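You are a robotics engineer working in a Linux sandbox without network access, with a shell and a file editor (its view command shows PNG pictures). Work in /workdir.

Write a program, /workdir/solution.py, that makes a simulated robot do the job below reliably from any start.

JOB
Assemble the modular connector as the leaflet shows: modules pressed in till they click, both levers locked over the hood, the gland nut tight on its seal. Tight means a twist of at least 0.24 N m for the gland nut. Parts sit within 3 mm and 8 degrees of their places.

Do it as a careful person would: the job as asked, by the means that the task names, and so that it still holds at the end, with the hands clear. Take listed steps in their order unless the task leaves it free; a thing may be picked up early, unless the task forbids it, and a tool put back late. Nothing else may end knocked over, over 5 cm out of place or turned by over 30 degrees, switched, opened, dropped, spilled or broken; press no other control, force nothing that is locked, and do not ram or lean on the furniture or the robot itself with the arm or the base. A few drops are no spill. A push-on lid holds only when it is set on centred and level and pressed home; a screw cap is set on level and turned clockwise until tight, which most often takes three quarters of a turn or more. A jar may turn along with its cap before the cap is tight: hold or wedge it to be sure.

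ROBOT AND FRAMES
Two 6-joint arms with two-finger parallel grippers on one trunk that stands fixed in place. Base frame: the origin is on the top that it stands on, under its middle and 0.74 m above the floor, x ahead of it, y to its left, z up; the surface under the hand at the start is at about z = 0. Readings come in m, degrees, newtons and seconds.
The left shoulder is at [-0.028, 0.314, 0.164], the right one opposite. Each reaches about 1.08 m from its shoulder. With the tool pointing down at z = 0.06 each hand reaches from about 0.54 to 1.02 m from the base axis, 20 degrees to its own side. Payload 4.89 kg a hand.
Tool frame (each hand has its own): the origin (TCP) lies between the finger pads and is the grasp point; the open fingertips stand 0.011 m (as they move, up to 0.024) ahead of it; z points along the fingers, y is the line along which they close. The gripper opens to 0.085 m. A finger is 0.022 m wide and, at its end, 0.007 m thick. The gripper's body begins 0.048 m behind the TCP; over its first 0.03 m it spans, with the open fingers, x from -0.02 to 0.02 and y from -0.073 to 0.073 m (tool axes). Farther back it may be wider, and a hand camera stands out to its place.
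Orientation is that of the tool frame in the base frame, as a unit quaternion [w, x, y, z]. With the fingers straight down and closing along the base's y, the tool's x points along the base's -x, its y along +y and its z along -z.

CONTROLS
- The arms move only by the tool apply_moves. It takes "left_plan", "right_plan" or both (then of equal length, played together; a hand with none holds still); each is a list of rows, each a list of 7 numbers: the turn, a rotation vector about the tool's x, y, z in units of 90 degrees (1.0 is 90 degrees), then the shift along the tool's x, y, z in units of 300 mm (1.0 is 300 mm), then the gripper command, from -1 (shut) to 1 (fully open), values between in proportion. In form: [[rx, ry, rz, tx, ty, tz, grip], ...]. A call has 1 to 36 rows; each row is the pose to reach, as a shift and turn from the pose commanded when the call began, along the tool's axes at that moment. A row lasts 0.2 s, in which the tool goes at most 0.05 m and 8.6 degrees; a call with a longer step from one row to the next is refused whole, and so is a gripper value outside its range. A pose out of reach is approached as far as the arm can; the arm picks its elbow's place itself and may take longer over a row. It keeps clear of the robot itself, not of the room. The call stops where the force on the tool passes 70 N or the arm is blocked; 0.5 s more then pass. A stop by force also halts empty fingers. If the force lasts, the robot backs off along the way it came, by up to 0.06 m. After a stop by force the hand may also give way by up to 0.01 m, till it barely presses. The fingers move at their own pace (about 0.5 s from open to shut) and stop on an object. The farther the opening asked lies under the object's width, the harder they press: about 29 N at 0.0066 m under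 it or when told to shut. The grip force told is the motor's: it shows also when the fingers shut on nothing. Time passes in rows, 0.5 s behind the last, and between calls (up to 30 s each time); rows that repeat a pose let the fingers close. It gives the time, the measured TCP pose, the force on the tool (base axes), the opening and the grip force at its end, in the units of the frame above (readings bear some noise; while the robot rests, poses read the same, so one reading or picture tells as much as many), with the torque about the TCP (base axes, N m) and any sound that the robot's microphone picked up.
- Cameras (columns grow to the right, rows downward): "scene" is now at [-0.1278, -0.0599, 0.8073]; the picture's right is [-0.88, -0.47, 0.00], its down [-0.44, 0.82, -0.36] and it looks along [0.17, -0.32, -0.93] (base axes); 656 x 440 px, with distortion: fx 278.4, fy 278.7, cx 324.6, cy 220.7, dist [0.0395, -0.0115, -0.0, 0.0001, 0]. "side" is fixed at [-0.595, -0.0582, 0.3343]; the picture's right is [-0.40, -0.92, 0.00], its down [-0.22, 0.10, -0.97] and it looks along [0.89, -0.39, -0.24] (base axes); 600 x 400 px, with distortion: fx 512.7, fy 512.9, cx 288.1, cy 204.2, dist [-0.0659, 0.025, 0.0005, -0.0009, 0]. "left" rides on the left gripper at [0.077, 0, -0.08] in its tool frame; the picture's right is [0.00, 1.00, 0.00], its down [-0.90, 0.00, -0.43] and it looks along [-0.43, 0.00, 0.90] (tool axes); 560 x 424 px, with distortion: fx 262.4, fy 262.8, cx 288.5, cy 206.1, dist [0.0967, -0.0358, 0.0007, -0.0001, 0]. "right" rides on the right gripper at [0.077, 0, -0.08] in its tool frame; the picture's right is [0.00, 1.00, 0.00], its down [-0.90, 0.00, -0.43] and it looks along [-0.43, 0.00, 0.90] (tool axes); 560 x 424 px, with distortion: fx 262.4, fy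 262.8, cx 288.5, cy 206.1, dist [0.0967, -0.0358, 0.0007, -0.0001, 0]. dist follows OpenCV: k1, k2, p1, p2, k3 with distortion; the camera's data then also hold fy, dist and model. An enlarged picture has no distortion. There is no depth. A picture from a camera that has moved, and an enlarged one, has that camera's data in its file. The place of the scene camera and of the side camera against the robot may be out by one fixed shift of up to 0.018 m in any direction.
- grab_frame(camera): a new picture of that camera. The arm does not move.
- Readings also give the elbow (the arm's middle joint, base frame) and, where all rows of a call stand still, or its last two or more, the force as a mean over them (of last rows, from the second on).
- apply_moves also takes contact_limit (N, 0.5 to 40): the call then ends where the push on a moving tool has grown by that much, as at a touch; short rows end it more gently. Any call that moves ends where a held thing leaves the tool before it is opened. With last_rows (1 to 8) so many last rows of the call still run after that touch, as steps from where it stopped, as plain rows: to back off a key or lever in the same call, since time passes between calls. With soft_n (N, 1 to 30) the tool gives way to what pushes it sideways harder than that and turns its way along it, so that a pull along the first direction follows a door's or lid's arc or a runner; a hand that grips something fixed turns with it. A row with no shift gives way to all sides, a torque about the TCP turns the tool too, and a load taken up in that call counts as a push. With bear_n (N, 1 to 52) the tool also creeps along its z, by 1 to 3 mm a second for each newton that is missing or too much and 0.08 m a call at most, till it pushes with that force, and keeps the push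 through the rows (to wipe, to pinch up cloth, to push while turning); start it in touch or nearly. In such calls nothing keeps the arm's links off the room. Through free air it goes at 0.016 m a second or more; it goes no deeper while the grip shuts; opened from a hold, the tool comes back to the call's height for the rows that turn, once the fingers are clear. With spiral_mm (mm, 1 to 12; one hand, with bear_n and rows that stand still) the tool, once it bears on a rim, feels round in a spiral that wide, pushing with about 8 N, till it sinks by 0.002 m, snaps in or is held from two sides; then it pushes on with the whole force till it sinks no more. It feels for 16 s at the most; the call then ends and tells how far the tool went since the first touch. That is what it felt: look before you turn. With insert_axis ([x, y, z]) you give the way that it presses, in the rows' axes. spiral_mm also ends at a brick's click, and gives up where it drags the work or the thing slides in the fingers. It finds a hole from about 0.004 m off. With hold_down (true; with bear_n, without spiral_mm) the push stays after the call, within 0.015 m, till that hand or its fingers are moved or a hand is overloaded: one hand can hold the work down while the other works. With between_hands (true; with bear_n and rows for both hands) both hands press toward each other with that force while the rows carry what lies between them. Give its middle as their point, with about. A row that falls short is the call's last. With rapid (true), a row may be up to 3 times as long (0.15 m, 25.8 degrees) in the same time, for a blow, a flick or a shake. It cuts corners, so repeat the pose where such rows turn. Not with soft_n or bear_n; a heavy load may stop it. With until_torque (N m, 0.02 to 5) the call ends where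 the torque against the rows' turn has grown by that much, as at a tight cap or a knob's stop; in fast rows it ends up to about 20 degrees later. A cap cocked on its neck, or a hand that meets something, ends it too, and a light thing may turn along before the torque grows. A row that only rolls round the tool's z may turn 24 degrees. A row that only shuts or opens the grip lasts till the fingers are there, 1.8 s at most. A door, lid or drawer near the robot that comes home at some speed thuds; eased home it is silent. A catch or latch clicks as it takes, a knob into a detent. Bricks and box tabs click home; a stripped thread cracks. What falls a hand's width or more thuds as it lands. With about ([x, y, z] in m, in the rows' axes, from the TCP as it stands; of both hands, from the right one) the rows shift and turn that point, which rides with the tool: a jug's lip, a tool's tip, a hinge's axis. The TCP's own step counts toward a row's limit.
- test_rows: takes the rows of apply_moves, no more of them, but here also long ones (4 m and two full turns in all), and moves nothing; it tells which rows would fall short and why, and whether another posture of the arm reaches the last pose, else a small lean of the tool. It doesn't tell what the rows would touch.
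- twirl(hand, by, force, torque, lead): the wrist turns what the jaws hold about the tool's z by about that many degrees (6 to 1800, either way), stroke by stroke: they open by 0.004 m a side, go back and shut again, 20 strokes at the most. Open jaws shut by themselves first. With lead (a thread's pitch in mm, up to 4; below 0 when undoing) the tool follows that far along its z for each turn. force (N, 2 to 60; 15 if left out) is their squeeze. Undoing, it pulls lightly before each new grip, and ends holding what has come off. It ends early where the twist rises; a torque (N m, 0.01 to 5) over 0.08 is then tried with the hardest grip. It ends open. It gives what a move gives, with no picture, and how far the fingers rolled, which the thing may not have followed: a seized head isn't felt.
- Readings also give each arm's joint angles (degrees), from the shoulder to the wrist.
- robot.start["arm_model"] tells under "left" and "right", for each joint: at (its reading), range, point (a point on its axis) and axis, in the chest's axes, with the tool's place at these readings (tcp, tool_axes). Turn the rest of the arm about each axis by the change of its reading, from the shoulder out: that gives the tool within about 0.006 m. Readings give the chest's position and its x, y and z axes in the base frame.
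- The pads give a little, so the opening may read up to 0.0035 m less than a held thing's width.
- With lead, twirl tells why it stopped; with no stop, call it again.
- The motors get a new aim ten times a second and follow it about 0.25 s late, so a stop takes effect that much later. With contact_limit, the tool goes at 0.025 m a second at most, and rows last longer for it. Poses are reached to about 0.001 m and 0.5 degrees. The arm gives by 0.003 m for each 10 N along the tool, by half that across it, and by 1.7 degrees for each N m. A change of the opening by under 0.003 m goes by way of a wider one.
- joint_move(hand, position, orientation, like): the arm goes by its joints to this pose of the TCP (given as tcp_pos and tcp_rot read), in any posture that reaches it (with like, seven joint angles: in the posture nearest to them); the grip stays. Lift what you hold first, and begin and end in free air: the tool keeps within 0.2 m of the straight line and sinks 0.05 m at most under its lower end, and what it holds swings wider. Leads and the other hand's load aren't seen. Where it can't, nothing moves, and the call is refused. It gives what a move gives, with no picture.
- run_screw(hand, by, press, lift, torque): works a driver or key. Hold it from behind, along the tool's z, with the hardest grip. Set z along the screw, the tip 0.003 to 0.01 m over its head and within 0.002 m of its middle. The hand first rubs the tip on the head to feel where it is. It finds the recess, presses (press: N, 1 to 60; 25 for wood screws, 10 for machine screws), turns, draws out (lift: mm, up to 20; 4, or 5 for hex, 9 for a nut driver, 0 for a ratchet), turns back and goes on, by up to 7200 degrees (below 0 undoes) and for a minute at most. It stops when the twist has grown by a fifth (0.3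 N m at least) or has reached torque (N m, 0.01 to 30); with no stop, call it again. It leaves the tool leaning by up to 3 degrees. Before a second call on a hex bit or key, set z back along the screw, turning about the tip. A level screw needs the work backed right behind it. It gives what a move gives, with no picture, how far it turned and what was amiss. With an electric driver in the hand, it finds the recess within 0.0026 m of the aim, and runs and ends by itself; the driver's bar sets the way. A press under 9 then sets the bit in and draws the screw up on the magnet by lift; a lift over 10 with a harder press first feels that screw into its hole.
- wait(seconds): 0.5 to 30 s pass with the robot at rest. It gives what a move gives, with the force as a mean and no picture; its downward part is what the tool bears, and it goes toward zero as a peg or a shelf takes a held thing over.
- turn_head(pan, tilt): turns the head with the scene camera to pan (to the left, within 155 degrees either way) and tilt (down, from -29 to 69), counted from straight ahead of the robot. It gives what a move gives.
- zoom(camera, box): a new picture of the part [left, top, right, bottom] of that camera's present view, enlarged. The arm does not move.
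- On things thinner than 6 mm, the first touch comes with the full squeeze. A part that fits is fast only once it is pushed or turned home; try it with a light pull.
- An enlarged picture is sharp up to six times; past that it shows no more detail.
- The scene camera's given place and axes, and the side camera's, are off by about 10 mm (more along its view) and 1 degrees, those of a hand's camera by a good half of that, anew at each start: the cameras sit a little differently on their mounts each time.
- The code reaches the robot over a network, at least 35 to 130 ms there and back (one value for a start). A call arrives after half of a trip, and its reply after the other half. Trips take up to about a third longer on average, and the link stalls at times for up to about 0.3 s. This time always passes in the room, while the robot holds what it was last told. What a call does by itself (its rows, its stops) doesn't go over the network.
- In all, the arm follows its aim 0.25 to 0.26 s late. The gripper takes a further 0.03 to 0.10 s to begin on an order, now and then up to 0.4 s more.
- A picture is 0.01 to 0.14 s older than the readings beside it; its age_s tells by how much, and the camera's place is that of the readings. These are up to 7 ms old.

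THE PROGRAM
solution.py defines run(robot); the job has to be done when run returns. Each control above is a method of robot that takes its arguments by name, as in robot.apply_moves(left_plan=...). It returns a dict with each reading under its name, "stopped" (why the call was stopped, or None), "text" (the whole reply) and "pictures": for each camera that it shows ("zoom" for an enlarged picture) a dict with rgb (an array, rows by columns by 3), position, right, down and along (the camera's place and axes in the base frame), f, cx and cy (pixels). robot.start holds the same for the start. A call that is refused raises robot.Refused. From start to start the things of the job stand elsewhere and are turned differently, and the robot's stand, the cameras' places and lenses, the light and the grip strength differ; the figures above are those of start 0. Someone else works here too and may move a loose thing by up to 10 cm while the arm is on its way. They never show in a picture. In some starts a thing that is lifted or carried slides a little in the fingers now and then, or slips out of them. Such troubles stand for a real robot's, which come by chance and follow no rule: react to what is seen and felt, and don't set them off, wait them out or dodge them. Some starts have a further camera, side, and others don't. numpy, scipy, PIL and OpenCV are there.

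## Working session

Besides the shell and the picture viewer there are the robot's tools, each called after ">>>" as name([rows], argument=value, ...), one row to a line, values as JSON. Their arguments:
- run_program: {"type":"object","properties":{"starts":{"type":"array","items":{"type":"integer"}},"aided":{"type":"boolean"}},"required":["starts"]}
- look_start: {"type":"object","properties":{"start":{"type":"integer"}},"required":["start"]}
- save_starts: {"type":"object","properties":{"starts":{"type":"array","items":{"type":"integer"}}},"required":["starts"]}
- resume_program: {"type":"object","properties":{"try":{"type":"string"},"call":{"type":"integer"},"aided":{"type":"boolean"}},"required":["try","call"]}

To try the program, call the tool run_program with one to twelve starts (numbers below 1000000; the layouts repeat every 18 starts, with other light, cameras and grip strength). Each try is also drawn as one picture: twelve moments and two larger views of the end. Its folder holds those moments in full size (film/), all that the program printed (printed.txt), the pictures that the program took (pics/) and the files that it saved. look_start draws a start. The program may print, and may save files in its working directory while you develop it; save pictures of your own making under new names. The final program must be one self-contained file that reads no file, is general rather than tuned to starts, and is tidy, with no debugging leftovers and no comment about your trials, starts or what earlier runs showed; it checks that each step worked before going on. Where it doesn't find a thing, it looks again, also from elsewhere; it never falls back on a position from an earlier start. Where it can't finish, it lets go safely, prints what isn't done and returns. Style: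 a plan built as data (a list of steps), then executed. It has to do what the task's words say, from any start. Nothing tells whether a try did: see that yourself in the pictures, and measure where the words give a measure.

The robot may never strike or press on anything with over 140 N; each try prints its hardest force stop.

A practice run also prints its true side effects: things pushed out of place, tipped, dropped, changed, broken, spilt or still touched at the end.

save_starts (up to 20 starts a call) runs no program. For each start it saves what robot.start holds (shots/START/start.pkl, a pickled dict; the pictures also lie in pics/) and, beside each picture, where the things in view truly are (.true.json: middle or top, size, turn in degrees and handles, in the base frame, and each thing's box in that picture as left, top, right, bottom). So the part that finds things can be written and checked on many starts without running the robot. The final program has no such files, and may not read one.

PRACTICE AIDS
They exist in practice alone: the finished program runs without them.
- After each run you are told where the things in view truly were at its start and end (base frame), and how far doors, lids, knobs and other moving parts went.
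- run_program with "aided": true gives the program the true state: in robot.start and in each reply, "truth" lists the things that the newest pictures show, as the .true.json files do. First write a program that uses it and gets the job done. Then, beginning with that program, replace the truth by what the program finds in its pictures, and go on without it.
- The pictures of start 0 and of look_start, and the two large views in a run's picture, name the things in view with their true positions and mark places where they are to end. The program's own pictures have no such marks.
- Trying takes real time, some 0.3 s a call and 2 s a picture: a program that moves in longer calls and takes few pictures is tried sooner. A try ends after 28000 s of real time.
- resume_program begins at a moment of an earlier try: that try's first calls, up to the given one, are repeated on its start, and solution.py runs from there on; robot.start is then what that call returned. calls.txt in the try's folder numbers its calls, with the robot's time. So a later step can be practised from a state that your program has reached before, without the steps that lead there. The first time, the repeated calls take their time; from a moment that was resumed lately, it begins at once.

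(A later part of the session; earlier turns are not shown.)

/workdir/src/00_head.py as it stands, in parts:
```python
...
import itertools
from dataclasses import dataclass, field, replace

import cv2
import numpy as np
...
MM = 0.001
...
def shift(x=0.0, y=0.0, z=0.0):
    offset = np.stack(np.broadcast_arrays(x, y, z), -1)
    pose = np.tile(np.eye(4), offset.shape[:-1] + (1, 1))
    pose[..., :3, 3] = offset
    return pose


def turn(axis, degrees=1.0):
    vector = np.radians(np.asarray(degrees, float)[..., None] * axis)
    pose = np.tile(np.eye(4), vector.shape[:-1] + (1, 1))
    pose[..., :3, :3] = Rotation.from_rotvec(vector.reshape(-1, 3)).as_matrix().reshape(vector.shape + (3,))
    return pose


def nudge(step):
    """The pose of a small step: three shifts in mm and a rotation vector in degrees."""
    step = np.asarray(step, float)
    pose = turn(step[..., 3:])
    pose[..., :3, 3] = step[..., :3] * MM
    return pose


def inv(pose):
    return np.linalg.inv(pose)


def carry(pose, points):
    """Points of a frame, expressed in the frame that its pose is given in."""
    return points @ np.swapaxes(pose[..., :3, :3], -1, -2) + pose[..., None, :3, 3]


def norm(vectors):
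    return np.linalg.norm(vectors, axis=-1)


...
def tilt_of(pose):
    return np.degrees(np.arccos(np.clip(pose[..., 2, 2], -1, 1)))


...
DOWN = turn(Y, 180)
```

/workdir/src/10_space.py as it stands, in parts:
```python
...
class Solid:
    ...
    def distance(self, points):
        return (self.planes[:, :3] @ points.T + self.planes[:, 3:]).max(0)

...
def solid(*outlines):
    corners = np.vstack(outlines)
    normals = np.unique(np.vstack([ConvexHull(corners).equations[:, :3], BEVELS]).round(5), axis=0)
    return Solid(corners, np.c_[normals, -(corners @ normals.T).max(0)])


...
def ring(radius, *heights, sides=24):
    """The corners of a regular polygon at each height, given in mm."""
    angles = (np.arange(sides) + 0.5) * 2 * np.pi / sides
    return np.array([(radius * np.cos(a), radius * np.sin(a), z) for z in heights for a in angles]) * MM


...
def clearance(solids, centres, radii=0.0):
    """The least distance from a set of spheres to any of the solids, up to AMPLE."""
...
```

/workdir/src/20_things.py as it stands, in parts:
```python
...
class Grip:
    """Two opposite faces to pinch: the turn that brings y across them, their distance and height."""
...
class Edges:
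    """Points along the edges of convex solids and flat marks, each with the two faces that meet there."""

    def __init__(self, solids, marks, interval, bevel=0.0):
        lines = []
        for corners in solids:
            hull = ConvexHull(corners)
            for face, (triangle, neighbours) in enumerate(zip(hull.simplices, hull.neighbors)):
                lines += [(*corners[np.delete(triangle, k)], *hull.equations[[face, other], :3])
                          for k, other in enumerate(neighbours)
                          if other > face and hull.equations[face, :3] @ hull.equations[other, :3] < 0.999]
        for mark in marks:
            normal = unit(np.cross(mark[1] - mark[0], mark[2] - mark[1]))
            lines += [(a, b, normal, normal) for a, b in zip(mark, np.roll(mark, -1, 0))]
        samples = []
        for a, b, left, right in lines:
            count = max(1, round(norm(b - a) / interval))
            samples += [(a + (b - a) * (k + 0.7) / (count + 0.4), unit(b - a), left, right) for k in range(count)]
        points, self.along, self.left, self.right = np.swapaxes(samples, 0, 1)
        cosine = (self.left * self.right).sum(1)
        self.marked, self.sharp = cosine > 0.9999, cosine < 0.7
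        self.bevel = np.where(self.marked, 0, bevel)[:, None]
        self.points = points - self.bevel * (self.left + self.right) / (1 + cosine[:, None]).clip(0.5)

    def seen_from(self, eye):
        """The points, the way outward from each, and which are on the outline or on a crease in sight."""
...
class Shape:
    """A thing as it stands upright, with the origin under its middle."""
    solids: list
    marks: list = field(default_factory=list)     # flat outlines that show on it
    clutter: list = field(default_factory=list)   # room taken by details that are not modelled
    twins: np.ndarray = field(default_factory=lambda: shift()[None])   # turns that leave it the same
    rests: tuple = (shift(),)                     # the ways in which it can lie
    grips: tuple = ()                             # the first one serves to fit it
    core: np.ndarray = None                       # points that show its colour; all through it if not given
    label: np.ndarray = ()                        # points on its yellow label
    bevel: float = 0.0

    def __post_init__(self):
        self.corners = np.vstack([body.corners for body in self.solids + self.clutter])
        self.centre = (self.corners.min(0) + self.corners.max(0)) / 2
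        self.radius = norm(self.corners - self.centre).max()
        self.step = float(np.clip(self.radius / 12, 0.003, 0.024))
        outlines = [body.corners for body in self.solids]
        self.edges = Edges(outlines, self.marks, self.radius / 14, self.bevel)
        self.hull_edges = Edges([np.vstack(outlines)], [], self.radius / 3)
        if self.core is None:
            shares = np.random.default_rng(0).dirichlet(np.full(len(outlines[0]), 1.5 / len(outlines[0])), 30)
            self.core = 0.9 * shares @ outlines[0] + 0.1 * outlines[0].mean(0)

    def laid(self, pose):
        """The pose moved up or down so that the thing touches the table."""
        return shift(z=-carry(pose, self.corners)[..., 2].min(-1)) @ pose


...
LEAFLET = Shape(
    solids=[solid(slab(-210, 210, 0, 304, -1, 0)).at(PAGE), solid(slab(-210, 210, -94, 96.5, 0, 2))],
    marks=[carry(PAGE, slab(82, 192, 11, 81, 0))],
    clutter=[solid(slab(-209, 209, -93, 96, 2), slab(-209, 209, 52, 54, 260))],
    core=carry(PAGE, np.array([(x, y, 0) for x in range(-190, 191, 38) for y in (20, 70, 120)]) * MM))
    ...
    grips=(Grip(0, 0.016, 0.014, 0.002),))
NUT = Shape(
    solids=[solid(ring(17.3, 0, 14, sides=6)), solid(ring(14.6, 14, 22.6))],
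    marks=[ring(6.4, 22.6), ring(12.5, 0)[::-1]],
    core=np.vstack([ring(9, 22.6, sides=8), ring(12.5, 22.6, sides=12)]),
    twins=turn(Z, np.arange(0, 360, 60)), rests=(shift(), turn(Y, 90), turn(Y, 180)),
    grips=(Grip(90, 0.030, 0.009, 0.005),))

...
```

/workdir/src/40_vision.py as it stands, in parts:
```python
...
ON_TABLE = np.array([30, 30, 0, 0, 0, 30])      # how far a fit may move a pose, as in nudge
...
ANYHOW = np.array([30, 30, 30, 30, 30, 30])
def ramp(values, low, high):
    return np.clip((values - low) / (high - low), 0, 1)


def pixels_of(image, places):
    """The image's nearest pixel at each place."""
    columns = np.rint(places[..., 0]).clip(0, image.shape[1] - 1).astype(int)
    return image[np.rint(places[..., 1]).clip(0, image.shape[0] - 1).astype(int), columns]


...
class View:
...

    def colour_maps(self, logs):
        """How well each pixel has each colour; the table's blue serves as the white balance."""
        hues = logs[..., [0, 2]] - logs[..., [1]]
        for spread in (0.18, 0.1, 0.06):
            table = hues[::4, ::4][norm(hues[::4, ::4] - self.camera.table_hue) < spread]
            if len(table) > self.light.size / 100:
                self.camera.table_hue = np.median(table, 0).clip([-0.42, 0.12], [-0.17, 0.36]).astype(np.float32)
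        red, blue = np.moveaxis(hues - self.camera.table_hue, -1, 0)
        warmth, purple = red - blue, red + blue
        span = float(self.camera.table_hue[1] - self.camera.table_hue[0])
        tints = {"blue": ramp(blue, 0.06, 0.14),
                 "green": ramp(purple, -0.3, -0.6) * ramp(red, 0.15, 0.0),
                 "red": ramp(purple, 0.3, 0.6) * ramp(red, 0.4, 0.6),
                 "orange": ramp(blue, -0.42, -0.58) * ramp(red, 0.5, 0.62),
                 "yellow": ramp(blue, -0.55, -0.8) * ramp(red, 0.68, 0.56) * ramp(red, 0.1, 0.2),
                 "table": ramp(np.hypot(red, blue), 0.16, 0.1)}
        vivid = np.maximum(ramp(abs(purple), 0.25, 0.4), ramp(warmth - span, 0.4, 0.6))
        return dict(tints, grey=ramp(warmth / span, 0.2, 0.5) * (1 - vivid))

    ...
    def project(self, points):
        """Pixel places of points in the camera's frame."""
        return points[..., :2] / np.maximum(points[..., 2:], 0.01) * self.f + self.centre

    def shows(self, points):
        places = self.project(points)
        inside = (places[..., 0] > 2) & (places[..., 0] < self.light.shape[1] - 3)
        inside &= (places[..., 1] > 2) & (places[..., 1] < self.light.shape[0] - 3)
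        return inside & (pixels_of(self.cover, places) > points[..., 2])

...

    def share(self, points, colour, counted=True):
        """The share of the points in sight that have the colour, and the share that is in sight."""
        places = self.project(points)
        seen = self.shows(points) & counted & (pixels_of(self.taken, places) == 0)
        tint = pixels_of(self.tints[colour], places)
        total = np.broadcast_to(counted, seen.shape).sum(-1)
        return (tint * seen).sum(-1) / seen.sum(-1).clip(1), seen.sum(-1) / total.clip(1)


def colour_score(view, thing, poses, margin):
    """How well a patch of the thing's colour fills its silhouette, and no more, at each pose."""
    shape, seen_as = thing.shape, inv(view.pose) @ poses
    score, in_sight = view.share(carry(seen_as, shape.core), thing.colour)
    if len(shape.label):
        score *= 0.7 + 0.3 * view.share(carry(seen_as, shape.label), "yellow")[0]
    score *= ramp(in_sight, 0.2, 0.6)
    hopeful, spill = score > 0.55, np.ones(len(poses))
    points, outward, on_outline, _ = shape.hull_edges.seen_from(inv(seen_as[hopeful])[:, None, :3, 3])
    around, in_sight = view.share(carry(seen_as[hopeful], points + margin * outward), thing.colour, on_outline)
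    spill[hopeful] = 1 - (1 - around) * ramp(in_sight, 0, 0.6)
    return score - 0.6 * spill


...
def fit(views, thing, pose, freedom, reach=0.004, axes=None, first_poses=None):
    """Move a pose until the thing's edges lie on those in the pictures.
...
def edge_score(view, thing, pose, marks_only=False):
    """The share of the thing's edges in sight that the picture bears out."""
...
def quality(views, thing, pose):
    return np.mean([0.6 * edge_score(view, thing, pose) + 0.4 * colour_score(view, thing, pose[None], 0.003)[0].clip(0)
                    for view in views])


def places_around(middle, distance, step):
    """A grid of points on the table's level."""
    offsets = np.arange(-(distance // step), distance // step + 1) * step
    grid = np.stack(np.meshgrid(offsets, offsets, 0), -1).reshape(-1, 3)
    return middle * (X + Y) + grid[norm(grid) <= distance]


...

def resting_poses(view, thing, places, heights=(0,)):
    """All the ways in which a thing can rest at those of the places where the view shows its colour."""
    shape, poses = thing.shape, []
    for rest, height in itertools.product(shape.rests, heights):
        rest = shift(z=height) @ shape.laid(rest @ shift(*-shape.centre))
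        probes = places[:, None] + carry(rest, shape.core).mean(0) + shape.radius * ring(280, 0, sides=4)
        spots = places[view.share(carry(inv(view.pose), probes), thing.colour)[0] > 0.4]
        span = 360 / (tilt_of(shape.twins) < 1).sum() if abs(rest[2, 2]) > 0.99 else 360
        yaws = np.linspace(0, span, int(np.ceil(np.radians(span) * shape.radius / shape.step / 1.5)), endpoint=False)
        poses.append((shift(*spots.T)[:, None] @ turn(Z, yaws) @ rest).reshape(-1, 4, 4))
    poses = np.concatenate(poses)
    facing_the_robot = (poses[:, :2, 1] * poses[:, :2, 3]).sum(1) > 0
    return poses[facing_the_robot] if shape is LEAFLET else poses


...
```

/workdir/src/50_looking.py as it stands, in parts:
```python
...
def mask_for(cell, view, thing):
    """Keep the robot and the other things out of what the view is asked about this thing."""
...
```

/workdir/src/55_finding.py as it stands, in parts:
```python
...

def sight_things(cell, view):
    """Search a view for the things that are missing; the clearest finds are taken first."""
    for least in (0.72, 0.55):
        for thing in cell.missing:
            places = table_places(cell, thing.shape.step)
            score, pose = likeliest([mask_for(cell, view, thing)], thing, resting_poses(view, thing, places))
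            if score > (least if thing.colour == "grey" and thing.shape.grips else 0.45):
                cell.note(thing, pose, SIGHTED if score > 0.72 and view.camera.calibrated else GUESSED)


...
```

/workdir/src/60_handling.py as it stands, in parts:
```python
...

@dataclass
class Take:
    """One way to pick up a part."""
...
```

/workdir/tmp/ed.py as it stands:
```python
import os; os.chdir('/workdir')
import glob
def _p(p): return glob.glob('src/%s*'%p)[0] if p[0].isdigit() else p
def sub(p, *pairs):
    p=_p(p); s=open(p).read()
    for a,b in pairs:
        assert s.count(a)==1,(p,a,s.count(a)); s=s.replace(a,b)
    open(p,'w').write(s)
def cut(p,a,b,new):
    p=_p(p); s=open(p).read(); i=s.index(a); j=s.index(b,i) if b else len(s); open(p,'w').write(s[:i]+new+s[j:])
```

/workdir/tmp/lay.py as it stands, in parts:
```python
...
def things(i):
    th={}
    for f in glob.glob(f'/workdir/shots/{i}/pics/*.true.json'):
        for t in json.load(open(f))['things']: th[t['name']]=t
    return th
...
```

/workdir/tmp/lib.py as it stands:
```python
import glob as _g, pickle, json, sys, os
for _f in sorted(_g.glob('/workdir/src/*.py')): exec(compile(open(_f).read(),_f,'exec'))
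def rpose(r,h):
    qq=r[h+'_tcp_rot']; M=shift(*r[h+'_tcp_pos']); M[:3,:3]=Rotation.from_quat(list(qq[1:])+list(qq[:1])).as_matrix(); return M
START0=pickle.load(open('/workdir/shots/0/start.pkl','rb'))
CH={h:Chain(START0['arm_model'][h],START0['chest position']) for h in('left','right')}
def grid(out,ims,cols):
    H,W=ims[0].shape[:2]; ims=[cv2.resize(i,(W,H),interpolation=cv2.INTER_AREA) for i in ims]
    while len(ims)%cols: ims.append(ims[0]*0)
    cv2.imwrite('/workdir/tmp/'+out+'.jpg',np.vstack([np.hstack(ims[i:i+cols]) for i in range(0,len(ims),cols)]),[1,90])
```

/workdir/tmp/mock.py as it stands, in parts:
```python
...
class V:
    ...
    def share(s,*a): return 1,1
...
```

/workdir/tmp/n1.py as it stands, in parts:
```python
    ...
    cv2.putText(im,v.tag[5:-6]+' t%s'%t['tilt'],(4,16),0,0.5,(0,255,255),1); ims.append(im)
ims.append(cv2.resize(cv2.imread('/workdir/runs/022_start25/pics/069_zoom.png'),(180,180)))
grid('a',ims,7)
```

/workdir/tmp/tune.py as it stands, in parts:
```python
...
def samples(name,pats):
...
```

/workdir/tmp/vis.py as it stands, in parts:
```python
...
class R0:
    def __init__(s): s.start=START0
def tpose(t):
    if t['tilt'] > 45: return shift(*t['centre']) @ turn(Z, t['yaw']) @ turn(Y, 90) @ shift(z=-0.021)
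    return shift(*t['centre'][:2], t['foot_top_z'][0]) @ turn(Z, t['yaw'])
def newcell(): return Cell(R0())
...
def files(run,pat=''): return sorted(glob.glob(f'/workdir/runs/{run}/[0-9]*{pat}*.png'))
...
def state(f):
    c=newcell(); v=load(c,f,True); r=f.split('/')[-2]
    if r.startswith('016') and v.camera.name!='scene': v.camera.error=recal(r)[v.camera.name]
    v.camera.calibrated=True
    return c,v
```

View /workdir/tmp/a.jpg

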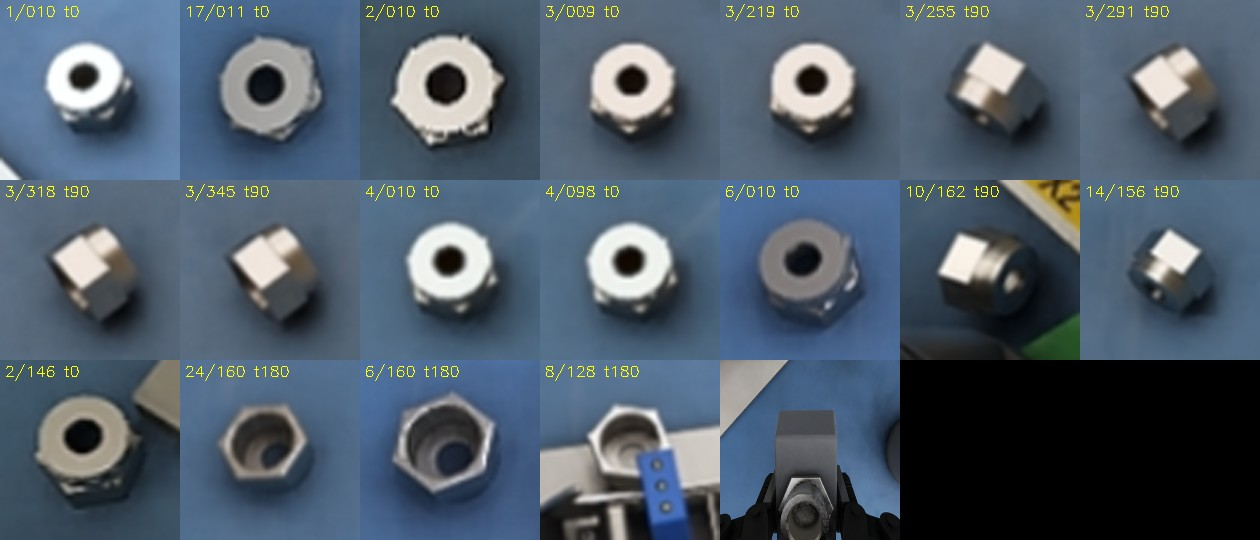

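```bash
cd /workdir && cp -r src tmp/src_bak1 && cat > tmp/p1.py <<'EOF'
from ed import *
sub('00',("from dataclasses import dataclass, field, replace\n","from dataclasses import dataclass, field, replace\nfrom functools import cached_property\n"))
sub('20',
("    def __init__(self, solids, marks, interval, bevel=0.0):","    def __init__(self, solids, marks, interval, bevel=0.0, most=1000):"),
("        points, self.along, self.left, self.right = np.swapaxes(samples, 0, 1)","        points, self.along, self.left, self.right = np.swapaxes(samples[::len(samples) // most + 1], 0, 1)"),
("    label: np.ndarray = ()  ","    mirrors: np.ndarray = None                    # their normals, if it mirrors the table where it does not face up\n    label: np.ndarray = ()  "),
("        self.hull_edges =","        self.rough_edges = Edges(outlines, self.marks, self.radius / 4, self.bevel, most=100)\n        self.hull_edges ="),
("""    core=np.vstack([ring(9, 22.6, sides=8), ring(12.5, 22.6, sides=12)]),
    twins=turn(Z, np.arange(0, 360, 60)), rests=(shift(), turn(Y, 90), turn(Y, 180)),
    grips=(Grip(90, 0.030, 0.009, 0.005),))""",
"""    core=np.vstack([carry(face, ring(radius, 0, sides=12)) for face, radius in NUT_FACES]),
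    mirrors=np.repeat([face[:3, 2] for face, _ in NUT_FACES], 12, 0),
    twins=SIXTHS, rests=(shift(), turn(Y, 90), turn(Y, 180)),
    grips=(Grip(90, 0.030, 0.009, 0.005), Grip(0, 0.034, 0.008, 0.004)))"""),
("NUT = Shape(","""SIXTHS = turn(Z, np.arange(0, 360, 60))
NUT_FACES = [(shift(z=0.0226), 11), (DOWN, 12), *[(flat, 5) for flat in SIXTHS @ shift(0.015, 0, 0.007) @ turn(Y, 90)]]
NUT = Shape("""))
sub('40',
("""def pixels_of(image, places):
    \"\"\"The image's nearest pixel at each place.\"\"\"
    columns = np.rint(places[..., 0]).clip(0, image.shape[1] - 1).astype(int)
    return image[np.rint(places[..., 1]).clip(0, image.shape[0] - 1).astype(int), columns]
""","""def pixels_of(image, places, layers=...):
    \"\"\"The image's nearest pixel at each place.\"\"\"
    columns = np.rint(places[..., 0]).clip(0, image.shape[1] - 1).astype(int)
    return image[np.rint(places[..., 1]).clip(0, image.shape[0] - 1).astype(int), columns, layers]
"""),
("""    def colour_maps(self, logs):""","""    @cached_property
    def edge_distances(self):
        \"\"\"For each of eight directions, how far each pixel is from an edge that faces that way.\"\"\"
        dx, dy = np.moveaxis(self.slope * 100, -1, 0).astype(np.int16)
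        edges, directions = cv2.Canny(dx, dy, 110, 180, L2gradient=True) > 0, np.arctan2(dy, dx) * 8 / np.pi
        return np.dstack([cv2.distanceTransform(np.uint8(~edges | (abs((directions - k + 4) % 8 - 4) > 0.9)),
                                                cv2.DIST_L2, 3) for k in range(8)])

    def colour_maps(self, logs):"""),
("""def colour_score(view, thing, poses, margin):""","""def core_share(view, thing, poses, colour):
    \"\"\"How much of the thing shows that colour at each pose, and how much of it is in sight.\"\"\"
    counted = thing.shape.mirrors is None or poses[..., 2, :3] @ thing.shape.mirrors.T > 0.6
    return view.share(carry(inv(view.pose) @ poses, thing.shape.core), colour, counted)


def colour_score(view, thing, poses, margin):"""),
("view.share(carry(seen_as, shape.core), thing.colour)","core_share(view, thing, poses, thing.colour)"),
("""@dataclass
class Match:""","""def outline_score(view, thing, poses, tolerance):
    \"\"\"How near the thing's edges come to edges in the picture that run the same way, at each pose.\"\"\"
    edges, seen_as = thing.shape.rough_edges, inv(view.pose) @ poses
    points, _, on_outline, on_crease = edges.seen_from(inv(seen_as)[:, None, :3, 3])
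    points, ahead = carry(seen_as, points), carry(seen_as, points + MM * edges.along)
    places = view.project(points)
    directions = np.rint(np.arctan2(*np.moveaxis((view.project(ahead) - places) * [1, -1], -1, 0)) * 8 / np.pi)
    distances = pixels_of(view.edge_distances, places, directions.astype(int) % 8) * points[..., 2] / view.f
    facing = on_outline | on_crease
    seen = view.shows(points) & facing
    return (ramp(distances, tolerance, 0) * seen).sum(-1) / np.maximum(seen.sum(-1), 0.6 * facing.sum(-1))


def rough_scores(score, views, thing, poses, tolerance):
    return np.concatenate([np.mean([score(view, thing, batch, tolerance) for view in views], 0)
                           for batch in np.array_split(poses, len(poses) // 300 + 1)])


@dataclass
class Match:"""))
cut('40','def resting_poses',None,'''def resting_poses(view, thing, places, leaning=False):
    """The ways in which a thing can rest, or else lean, at those of the places where the view shows its colour."""
    shape, poses, dice = thing.shape, [], np.random.default_rng(0)
    rests = turn(Rotation.random(60, random_state=0).as_rotvec(degrees=True)) if leaning else shape.rests
    for rest in rests:
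        rest = shape.laid(rest @ shift(*-shape.centre))
        middle = carry(rest, shape.core).mean(0) * (1 if shape.mirrors is None else 2)
        probes = places[:, None] + middle + shape.radius * ring(300, 0, sides=5)
        spots = places[view.share(carry(inv(view.pose), probes), thing.colour)[0] > 0.35]
        span = 360 / (tilt_of(shape.twins) < 1).sum() if abs(rest[2, 2]) > 0.99 else 360
        yaws = np.linspace(0, span, int(np.ceil(np.radians(span) * shape.radius / shape.step / 1.5)), endpoint=False)
        spot, yaw = np.divmod(dice.permutation(len(spots) * len(yaws))[:400 if leaning else 40000], len(yaws))
        poses.append(shift(*spots[spot].T) @ (turn(Z, yaws) @ rest)[yaw])
    poses = np.concatenate(poses)
    facing_the_robot = (poses[:, :2, 1] * poses[:, :2, 3]).sum(1) > 0
    return poses[facing_the_robot] if shape is LEAFLET else poses


def shaken_into_place(views, thing, poses, freedom):
    """Let each of these rough poses climb to a better one by random steps. Returns them, the best first."""
    dice, centre = np.random.default_rng(0), shift(*thing.shape.centre)
    for size in (1, 0.8, 0.6, 0.4):
        steps = dice.normal(0, size * np.minimum(freedom, [2, 2, 2, 8, 8, 8]), (10, len(poses), 6))
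        middles = shift(*(poses @ centre)[:, :3, 3].T)
        trials = np.concatenate([poses, *(middles @ nudge(steps) @ inv(middles) @ poses)])
        scores = (rough_scores(outline_score, views, thing, trials, 0.0035 * size ** 0.5)
                  + 0.5 * rough_scores(colour_score, views, thing, trials, 0.003)).reshape(-1, len(poses))
        poses = trials[scores.argmax(0) * len(poses) + np.arange(len(poses))][np.argsort(-scores.max(0))]
        poses = poses[:len(poses) * 2 // 3 + 1]
    return poses


def likeliest(views, thing, poses, freedom=ON_TABLE, count=8):
    """Fit the most promising of many rough poses. Returns the best fit's quality and pose."""
    shape, fits, reach = thing.shape, [(0.0, None)], 1.3 * thing.shape.step
    scores = rough_scores(colour_score, views, thing, poses, shape.step)
    hopeful = np.argsort(-scores)[:(scores > max(0.15, scores.max(initial=0) - 0.55)).sum()]
    poses = poses[hopeful]
    if shape.grips and len(poses):
        scores = 0.5 * scores[hopeful] + rough_scores(outline_score, views, thing, poses, 0.004)
        poses, reach = shaken_into_place(views, thing, poses[np.argsort(-scores)[:200]], freedom), 0.002
    while len(poses) and len(fits) <= count:
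        pose = fit(views, thing, poses[0], freedom, reach)
        fits.append((quality(views, thing, pose), pose))
        alike = np.min([abs(poses - poses[0] @ twin)[:, :3, :3].max((1, 2)) for twin in shape.twins], 0) < 0.35
        poses = poses[~alike | (norm((poses - poses[0])[:, :3, 3]) > 2 * reach)]
    return max(fits, key=lambda found: found[0])
''')
sub('55',("def sight_things(cell, view):",'''def perches(cell, thing, places):
    """Places on the table, together with those on top of whatever stands there."""
    layers, solids = [places], cell.solids([thing])
    for body in solids:
        roofs = body.planes[body.planes[:, 2] > 0.01]
        tops = places + (-(places @ roofs[:, :3].T + roofs[:, 3]) / roofs[:, 2]).min(1, keepdims=True) * Z
        layers.append(tops[(body.distance(tops) < 0.1 * MM) & (tops[:, 2] < 0.13)])
    places = np.vstack(layers)
    return places[clearance(solids, places[:, None] + 0.003 * Z) > -0.006]


def sight_things(cell, view):'''))
EOF
cd tmp && python3 p1.py && cat > n2.py <<'EOF'
from vis import *
# single-view search for the lost part in each "lost" view
runs=sys.argv[1:]
for r in runs:
  for f in files('022_start'+r,'lost'):
    c,v=state(f); n=f.split('_')[-1][:-4]; t=next(t for k,t in c.things.items() if k.startswith(n)); k=v.truth[t.name]
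    for o in c.missing:
        if o is not t and o.name in v.truth:
            q=v.truth[o.name]; o.shape=Shape([solid(ring(o.shape.radius*900,0,2e3*q['centre'][2]-2e3*q['foot_top_z'][0]))]); o.pose=shift(*q['centre'][:2],q['foot_top_z'][0])
    mask_for(c,v,t); vis=v.shows(carry(inv(v.pose),k['centre']+ring(10,0))).mean()
    pl=places_around(c.housing.centre,0.3,t.shape.step); pl=perches(c,t,pl); pl=pl[v.shows(carry(inv(v.pose),pl+0.02*Z))]
    out=''
    for lean in (False,True):
        t0=time.time(); P=resting_poses(v,t,pl,lean); s,p=likeliest([v],t,P,ANYHOW*[1,1,0.1,1,1,1] if lean else ON_TABLE)
        out+=' | %5d %4.1fs %.2f '%(len(P),time.time()-t0,s)+('' if p is None else 'e%.2f d %3.0f t %3.0f'%(edge_score(v,t,p),1e3*norm(carry(p,t.shape.centre[None])[0]-k['centre']),tilt_of(p)))
    print(v.tag[5:].replace('lost_','').ljust(13),'z%3d t%3d vis %.1f'%(k['centre'][2]*1e3,k['tilt'],vis),out,flush=True)
EOF
export OMP_NUM_THREADS=1; (python3 n2.py 8 14 6 > o1.txt 2>&1 &) ; python3 n2.py 10 24 2 16 > o2.txt 2>&1; sleep 20; cat o1.txt o2.txt
```

```text
8/053_grey    z  7 t 90 vis 1.0  | 15352  0.4s 0.91 e0.85 d   1 t  90 | 24000  1.2s 0.93 e0.88 d   6 t  90
8/055_grey    z  7 t 90 vis 1.0  | 40394  0.8s 0.87 e0.78 d   1 t  90 | 24000  0.8s 0.94 e0.91 d   2 t  90
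8/057_grey    z  7 t 90 vis 1.0  | 28614  0.8s 0.78 e0.64 d   0 t  90 | 24000  0.7s 0.94 e0.90 d   4 t  98
8/060_grey    z  7 t 90 vis 1.0  | 103270  1.8s 0.97 e0.95 d   0 t  90 | 24000  0.9s 0.98 e0.96 d   1 t  90
8/072_blue    z 68 t  0 vis 1.0  | 14497  0.4s 0.87 e0.84 d   0 t   0 | 24000  0.7s 0.82 e0.80 d  12 t 172
8/074_blue    z 68 t  0 vis 1.0  | 29127  0.5s 0.91 e0.87 d   1 t   0 | 24000  1.0s 0.94 e0.92 d   3 t   1
8/076_blue    z 68 t  0 vis 1.0  | 21375  0.5s 0.89 e0.85 d   1 t   0 | 24000  1.1s 0.93 e0.90 d   1 t 179
8/079_blue    z 68 t  0 vis 1.0  | 59109  1.2s 0.93 e0.89 d   0 t   0 | 24000  1.4s 0.91 e0.90 d   1 t   0
8/093_nut     z 21 t180 vis 1.0  |  1539  0.2s 0.51 e0.22 d  16 t  90 | 24000  0.8s 0.55 e0.36 d   9 t 127
8/096_nut     z 21 t180 vis 0.0  |  1678  0.3s 0.54 e0.33 d  92 t  90 | 24000  0.9s 0.60 e0.68 d  98 t  84
8/098_nut     z 21 t180 vis 1.0  |  2320  0.4s 0.50 e0.20 d  13 t  90 | 24000  0.9s 0.52 e0.50 d   9 t 127
8/101_nut     z 21 t180 vis 1.0  |   283  0.0s 0.00  | 17964  0.6s 0.36 e0.20 d 162 t 124
8/114_green   z  7 t 90 vis 1.0  | 21318  0.5s 0.97 e0.94 d   1 t  90 | 24000  0.9s 0.94 e0.91 d   2 t  90
8/116_green   z  7 t 90 vis 1.0  | 21831  0.5s 0.93 e0.88 d   1 t  90 | 24000  0.8s 0.93 e0.88 d   1 t  91
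8/118_green   z  7 t 90 vis 1.0  | 25631  0.5s 0.87 e0.79 d   1 t  90 | 24000  0.8s 0.95 e0.92 d   3 t  94
8/121_green   z  7 t 90 vis 1.0  | 21622  0.5s 0.99 e0.98 d   1 t  90 | 24000  0.8s 0.99 e0.98 d   2 t  90
14/102_nut    z 15 t 90 vis 0.0  |    30  0.0s 0.00  |  4408  0.4s 0.00 
14/105_nut    z 15 t 90 vis 1.0  |  4768  0.5s 0.90 e0.84 d   1 t  90 | 24000  1.3s 0.92 e0.87 d   2 t  89
14/107_nut    z 15 t 90 vis 1.0  |  3878  0.6s 0.87 e0.81 d   1 t  90 | 24000  1.2s 0.88 e0.82 d   1 t  89
14/109_nut    z 15 t 90 vis 1.0  |  5594  0.6s 0.88 e0.82 d   0 t  90 | 24000  1.2s 0.92 e0.89 d   2 t  92
14/121_seal   z 21 t  0 vis 1.0  |  1099  0.1s 0.82 e0.99 d   1 t   0 | 24000  0.7s 0.81 e0.97 d   2 t   8
14/124_seal   z 21 t  0 vis 1.0  |  2019  0.5s 0.98 e0.99 d   1 t   0 | 24000  1.5s 1.00 e1.00 d   7 t 179
14/126_seal   z 21 t  0 vis 0.0  |     0  0.0s 0.00  |     0  0.3s 0.00 
14/129_seal   z 21 t  0 vis 1.0  |  3515  0.5s 1.00 e1.00 d   2 t   0 | 24000  1.5s 1.00 e1.00 d   2 t 178
14/142_grey   z  7 t 90 vis 0.0  |   741  0.0s 0.00  | 22268  0.6s 0.27 e0.45 d  29 t 125
14/144_grey   z  7 t 90 vis 1.0  | 21679  0.4s 0.92 e0.87 d   1 t  90 | 24000  0.8s 0.90 e0.84 d   3 t  90
14/147_grey   z  7 t 90 vis 1.0  | 21185  0.5s 0.90 e0.83 d   0 t  90 | 24000  0.8s 0.95 e0.92 d   2 t  88
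14/149_grey   z  7 t 90 vis 1.0  | 27246  0.7s 0.84 e0.73 d   1 t  90 | 24000  0.7s 0.90 e0.83 d   5 t  91
6/102_nut     z 11 t180 vis 1.0  |  4695  0.5s 0.87 e0.82 d   1 t 180 | 24000  1.3s 0.91 e0.86 d   5 t 178
6/104_nut     z 11 t180 vis 1.0  |  4644  0.5s 0.93 e0.89 d   1 t 180 | 24000  1.5s 0.96 e0.93 d   4 t 179
6/107_nut     z 11 t180 vis 1.0  |  4682  0.5s 0.87 e0.79 d   1 t 180 | 24000  1.2s 0.90 e0.83 d   5 t 179
6/110_nut     z 11 t180 vis 1.0  |  6802  0.6s 0.96 e0.93 d   0 t 180 | 24000  1.2s 0.95 e0.92 d   2 t 178
6/126_seal    z 11 t180 vis 0.0  |     0  0.0s 0.00  |     0  0.3s 0.00 
6/129_seal    z 11 t180 vis 1.0  |  1237  0.5s 0.99 e1.00 d   1 t   0 | 24000  1.4s 1.00 e1.00 d   5 t   1
6/131_seal    z 11 t180 vis 1.0  |   999  0.4s 0.99 e1.00 d   1 t   0 | 24000  1.2s 1.00 e1.00 d   2 t 179
6/134_seal    z 11 t180 vis 1.0  |  1639  0.5s 1.00 e0.99 d   1 t   0 | 24000  1.3s 1.00 e1.00 d   4 t 180
6/146_grey    z  7 t 90 vis 1.0  | 20216  0.5s 0.96 e0.93 d   0 t  90 | 24000  0.8s 0.95 e0.91 d   3 t  92
6/148_grey    z  7 t 90 vis 1.0  | 22078  0.5s 0.90 e0.83 d   1 t  90 | 24000  0.8s 0.88 e0.79 d   2 t  88
6/150_grey    z  7 t 90 vis 1.0  | 21280  0.5s 0.79 e0.64 d   1 t  90 | 24000  0.7s 0.88 e0.80 d   1 t  89
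6/153_grey    z  7 t 90 vis 1.0  | 46360  0.8s 0.91 e0.85 d   0 t  90 | 24000  0.9s 0.93 e0.88 d   2 t  89
10/089_grey   z  7 t 90 vis 1.0  | 18525  0.5s 0.77 e0.62 d   1 t  90 | 24000  0.9s 0.93 e0.88 d   2 t  88
10/092_grey   z  7 t 90 vis 1.0  | 22477  0.5s 0.96 e0.93 d   0 t  90 | 24000  0.8s 0.97 e0.94 d   3 t  90
10/095_grey   z  7 t 90 vis 1.0  | 21622  0.5s 0.93 e0.90 d   0 t  90 | 24000  0.8s 0.94 e0.91 d   3 t  89
10/098_grey   z  7 t 90 vis 1.0  | 26429  0.5s 0.91 e0.85 d   0 t  90 | 24000  0.8s 0.99 e0.98 d   1 t  90
10/110_blue   z 68 t  0 vis 1.0  | 17708  0.4s 0.90 e0.87 d   1 t   0 | 24000  0.9s 0.79 e0.67 d  11 t 162
10/112_blue   z 68 t  0 vis 1.0  | 20634  0.5s 0.89 e0.81 d   0 t   0 | 24000  0.9s 0.83 e0.74 d   7 t  74
10/115_blue   z 68 t  0 vis 1.0  | 32034  0.6s 0.89 e0.84 d   1 t   0 | 24000  1.0s 0.95 e0.93 d   2 t   1
10/117_blue   z 68 t  0 vis 1.0  | 49951  0.8s 0.92 e0.87 d   1 t   0 | 24000  1.0s 0.95 e0.91 d   2 t 179
10/130_nut    z 15 t 90 vis 0.8  |  4119  0.5s 0.65 e0.43 d   2 t  90 | 24000  1.3s 0.71 e0.65 d   8 t 101
10/132_nut    z 15 t 90 vis 1.0  |  5540  0.6s 0.88 e0.84 d   0 t  90 | 24000  1.3s 0.83 e0.77 d   6 t  86
10/134_nut    z 15 t 90 vis 1.0  | 15268  0.8s 0.90 e0.84 d   0 t  90 | 24000  1.2s 0.91 e0.85 d   2 t  90
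10/136_nut    z 15 t 90 vis 0.8  | 26633  1.5s 0.79 e0.67 d   0 t  90 | 24000  1.5s 0.81 e0.74 d   2 t  92
10/148_green  z  7 t 90 vis 0.0  |  8170  0.3s 0.78 e0.63 d  11 t  90 | 24000  0.9s 0.96 e0.94 d   8 t  91
10/150_green  z  7 t 90 vis 0.4  |  8968  0.3s 0.80 e0.81 d   1 t  90 | 24000  0.7s 0.88 e0.81 d  15 t 103
10/152_green  z  7 t 90 vis 0.3  |  9196  0.4s 0.61 e0.40 d   8 t  90 | 24000  0.7s 0.79 e0.68 d  21 t  98
10/154_green  z  7 t 90 vis 0.4  |  9177  0.4s 0.61 e0.43 d  10 t  90 | 24000  0.8s 0.79 e0.65 d  27 t  37
24/103_nut    z 11 t180 vis 0.0  |   107  0.0s 0.00  |  3596  0.4s 0.00 
24/106_nut    z 11 t180 vis 1.0  |  5092  0.6s 0.94 e0.89 d   1 t 180 | 24000  1.3s 0.94 e0.90 d   4 t 178
24/108_nut    z 11 t180 vis 1.0  |  4960  0.5s 0.89 e0.82 d   0 t 180 | 24000  1.3s 0.89 e0.82 d   3 t 179
24/111_nut    z 11 t180 vis 1.0  |  9608  0.7s 0.95 e0.91 d   1 t 180 | 24000  1.3s 0.96 e0.93 d   1 t 178
24/127_seal   z 11 t  0 vis 1.0  |   822  0.4s 0.81 e0.76 d   1 t   0 | 24000  1.2s 0.90 e0.91 d   3 t  13
24/129_seal   z 11 t  0 vis 1.0  |  1158  0.4s 0.80 e0.67 d   1 t   0 | 24000  1.3s 0.94 e0.91 d   7 t   2
24/131_seal   z 11 t  0 vis 1.0  |  1159  0.4s 0.88 e0.79 d   1 t   0 | 24000  1.2s 0.96 e0.93 d   1 t   2
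24/134_seal   z 11 t  0 vis 1.0  |  1703  0.4s 0.94 e0.90 d   1 t   0 | 24000  1.4s 0.98 e0.96 d   9 t 179
24/146_grey   z117 t  0 vis 1.0  |   361  0.0s 0.00  | 15006  0.4s 0.00 
24/148_grey   z117 t  0 vis 1.0  | 28652  0.5s 0.53 e0.26 d 114 t   0 | 24000  0.9s 0.69 e0.57 d 121 t 136
24/150_grey   z117 t  0 vis 1.0  | 29735  0.5s 0.64 e0.45 d 133 t  90 | 24000  1.3s 0.74 e0.62 d 125 t 117
24/153_grey   z117 t  0 vis 1.0  | 82555  1.6s 0.76 e0.76 d 188 t  90 | 24000  1.3s 0.76 e0.74 d 171 t  84
2/102_nut     z 11 t  0 vis 0.7  |  3456  0.5s 0.86 e0.80 d   0 t   0 | 24000  1.1s 0.89 e0.85 d   5 t   0
2/104_nut     z 11 t  0 vis 0.7  | 10849  0.8s 0.84 e0.79 d   1 t   0 | 24000  1.4s 0.84 e0.79 d   9 t  21
2/106_nut     z 11 t  0 vis 0.0  |  4950  0.5s 0.61 e0.40 d  49 t  90 | 24000  0.9s 0.71 e0.54 d  49 t 103
2/109_nut     z 11 t  0 vis 0.8  | 13412  0.8s 0.91 e0.87 d   0 t   0 | 24000  1.3s 0.92 e0.89 d   4 t   0
2/123_seal    z  8 t 90 vis 1.0  |  1080  0.4s 0.89 e0.81 d   0 t  90 | 24000  1.4s 0.89 e0.81 d   1 t  89
2/125_seal    z  8 t 90 vis 1.0  |  1100  0.4s 0.96 e0.93 d   1 t  90 | 24000  1.3s 0.96 e0.94 d   3 t  88
2/127_seal    z  8 t 90 vis 1.0  |  1298  0.4s 0.90 e0.83 d   0 t  90 | 24000  1.3s 0.91 e0.85 d   5 t  92
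2/130_seal    z  8 t 90 vis 1.0  |  1651  0.5s 0.96 e0.93 d   1 t  90 | 24000  1.3s 0.97 e0.95 d   4 t  91
16/113_grey   z 16 t 90 vis 0.0  |  1349  0.0s 0.00  | 23594  0.5s 0.45 e0.51 d  25 t 130
16/115_grey   z 16 t 90 vis 1.0  | 27227  0.6s 0.77 e0.65 d   2 t  90 | 24000  0.8s 0.98 e0.96 d   1 t  90
16/117_grey   z 16 t 90 vis 1.0  | 29602  0.6s 0.68 e0.52 d   9 t  90 | 24000  0.7s 0.92 e0.87 d   1 t  88
16/119_grey   z 16 t 90 vis 1.0  | 34295  0.6s 0.64 e0.45 d  10 t  90 | 24000  0.8s 0.94 e0.89 d   1 t  88
16/132_blue   z 15 t 90 vis 0.5  | 13452  0.4s 0.79 e0.65 d   8 t  90 | 24000  0.9s 0.98 e0.97 d   0 t  91
16/134_blue   z 15 t 90 vis 0.5  | 19057  0.5s 0.74 e0.58 d   9 t  90 | 24000  0.9s 0.94 e0.91 d   1 t  90
16/136_blue   z 15 t 90 vis 1.0  | 25441  0.6s 0.64 e0.44 d   9 t  90 | 24000  0.9s 0.88 e0.86 d   4 t  86
16/138_blue   z 15 t 90 vis 0.9  | 19190  0.5s 0.63 e0.39 d   8 t  90 | 24000  0.9s 0.90 e0.84 d  13 t  90
```

```bash
cd /workdir/tmp && cat > p2.py <<'EOF'
from ed import *
sub('40',
("        seen = self.shows(points) & counted & (pixels_of(self.taken, places) == 0)\n","        seen = self.shows(points) & counted & ((pixels_of(self.taken, places) == 0) | anywhere)\n"),
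("def share(self, points, colour, counted=True):","def share(self, points, colour, counted=True, anywhere=False):"),
("thing.shape.core), colour, counted)","thing.shape.core), colour, counted, bool(thing.shape.grips))"),
("probes), thing.colour)[0] > 0.35]","probes), thing.colour, anywhere=places[:, 2:] > 0)[0] > 0.35]"))
EOF
python3 p2.py; cat > n3.py <<'EOF'
from vis import *
# false positives on the connector, and true finds
def hide(c,v,keep):
    for o in c.missing:
        if o is not keep and o.name in v.truth:
            q=v.truth[o.name]; o.shape=Shape([solid(ring(o.shape.radius*700,0,2e3*q['centre'][2]-2e3*q['foot_top_z'][0]))]); o.pose=shift(*q['centre'][:2],q['foot_top_z'][0])
for a in sys.argv[1:]:
  r,pat,n=a.split(':'); V=[]; out=''
  for f in files('022_start'+r,'lost_'+pat):
    c,v=state(f); t=next(t for k,t in c.things.items() if k.startswith(n)); k=v.truth[t.name]; t.pose=None
    hide(c,v,t); mask_for(c,v,t); V.append(v)
    pl=places_around(c.housing.centre,0.09,t.shape.step); pl=perches(c,t,pl); pl=pl[pl[:,2]>0]
    for W in ([v],V):
        P=resting_poses(W[0],t,pl); s,p=likeliest(W,t,P,ON_TABLE if len(W)==1 else ANYHOW)
        out+=' %.2f '%s+('' if p is None else 'e%.2f d%3.0f'%(np.mean([edge_score(w,t,p) for w in W]),1e3*norm(carry(p,t.shape.centre[None])[0]-k['centre'])))
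        if len(V)==1: break
    out+=' |'
  print(a.ljust(14),out,flush=True)
EOF
export OMP_NUM_THREADS=1; (python3 n3.py 8:nut:nut 24:grey:grey 8:grey:grey 8:grey:nut 10:grey:grey 10:grey:nut > o1.txt 2>&1 &) ; python3 n3.py 14:seal:nut 14:seal:grey 8:blue:grey 8:blue:nut 10:blue:grey 10:blue:nut 24:seal:nut > o2.txt 2>&1; sleep 5; cat o1.txt o2.txt
```

```text
8:nut:nut       0.86 e0.98 d  1 | 0.63 e0.49 d 97 0.67 e0.49 d 78 | 0.74 e0.76 d  1 0.68 e0.81 d  1 | 0.72 e0.86 d  1 0.70 e0.85 d  1 |
24:grey:grey    0.52 e0.41 d 26 | 0.86 e0.88 d  0 0.78 e0.91 d  1 | 0.78 e0.81 d  1 0.77 e0.87 d  1 | 0.76 e0.74 d  1 0.77 e0.84 d  1 |
8:grey:grey     0.61 e0.59 d183 | 0.66 e0.84 d165 0.66 e0.83 d167 | 0.56 e0.58 d134 0.57 e0.53 d125 | 0.58 e0.52 d123 0.48 e0.33 d119 |
8:grey:nut      0.59 e0.31 d298 | 0.55 e0.33 d299 0.60 e0.73 d262 | 0.44 e0.30 d245 0.53 e0.33 d232 | 0.47 e0.19 d264 0.49 e0.26 d234 |
10:grey:grey    0.61 e0.58 d149 | 0.57 e0.52 d120 0.81 e0.68 d108 | 0.57 e0.51 d 88 0.64 e0.52 d119 | 0.68 e0.63 d112 0.62 e0.49 d118 |
10:grey:nut     0.56 e0.38 d199 | 0.55 e0.38 d304 0.67 e0.46 d231 | 0.42 e0.18 d275 0.54 e0.36 d248 | 0.59 e0.32 d316 0.52 e0.31 d295 |
14:seal:nut     0.59 e0.32 d299 | 0.63 e0.43 d222 0.68 e0.51 d205 | 0.60 e0.64 d235 0.59 e0.63 d234 | 0.46 e0.27 d275 0.48 e0.54 d234 |
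14:seal:grey    0.67 e0.51 d316 | 0.63 e0.56 d271 0.67 e0.56 d318 | 0.65 e0.64 d243 0.57 e0.51 d307 | 0.56 e0.36 d316 0.50 e0.37 d174 |
8:blue:grey     0.66 e0.66 d184 | 0.74 e0.63 d222 0.67 e0.51 d227 | 0.72 e0.59 d142 0.56 e0.67 d173 | 0.70 e0.58 d221 0.49 e0.45 d191 |
8:blue:nut      0.54 e0.44 d250 | 0.64 e0.40 d299 0.63 e0.38 d293 | 0.62 e0.37 d192 0.64 e0.49 d238 | 0.61 e0.34 d358 0.52 e0.45 d252 |
10:blue:grey    0.65 e0.65 d158 | 0.69 e0.54 d115 0.63 e0.45 d108 | 0.78 e0.69 d192 0.55 e0.53 d174 | 0.70 e0.61 d123 0.46 e0.45 d126 |
10:blue:nut     0.59 e0.39 d189 | 0.61 e0.34 d237 0.64 e0.42 d232 | 0.70 e0.49 d153 0.53 e0.47 d193 | 0.57 e0.29 d327 0.53 e0.34 d185 |
24:seal:nut     0.56 e0.67 d261 | 0.63 e0.42 d263 0.57 e0.69 d249 | 0.57 e0.29 d294 0.50 e0.28 d234 | 0.49 e0.42 d286 0.39 e0.16 d236 |
```

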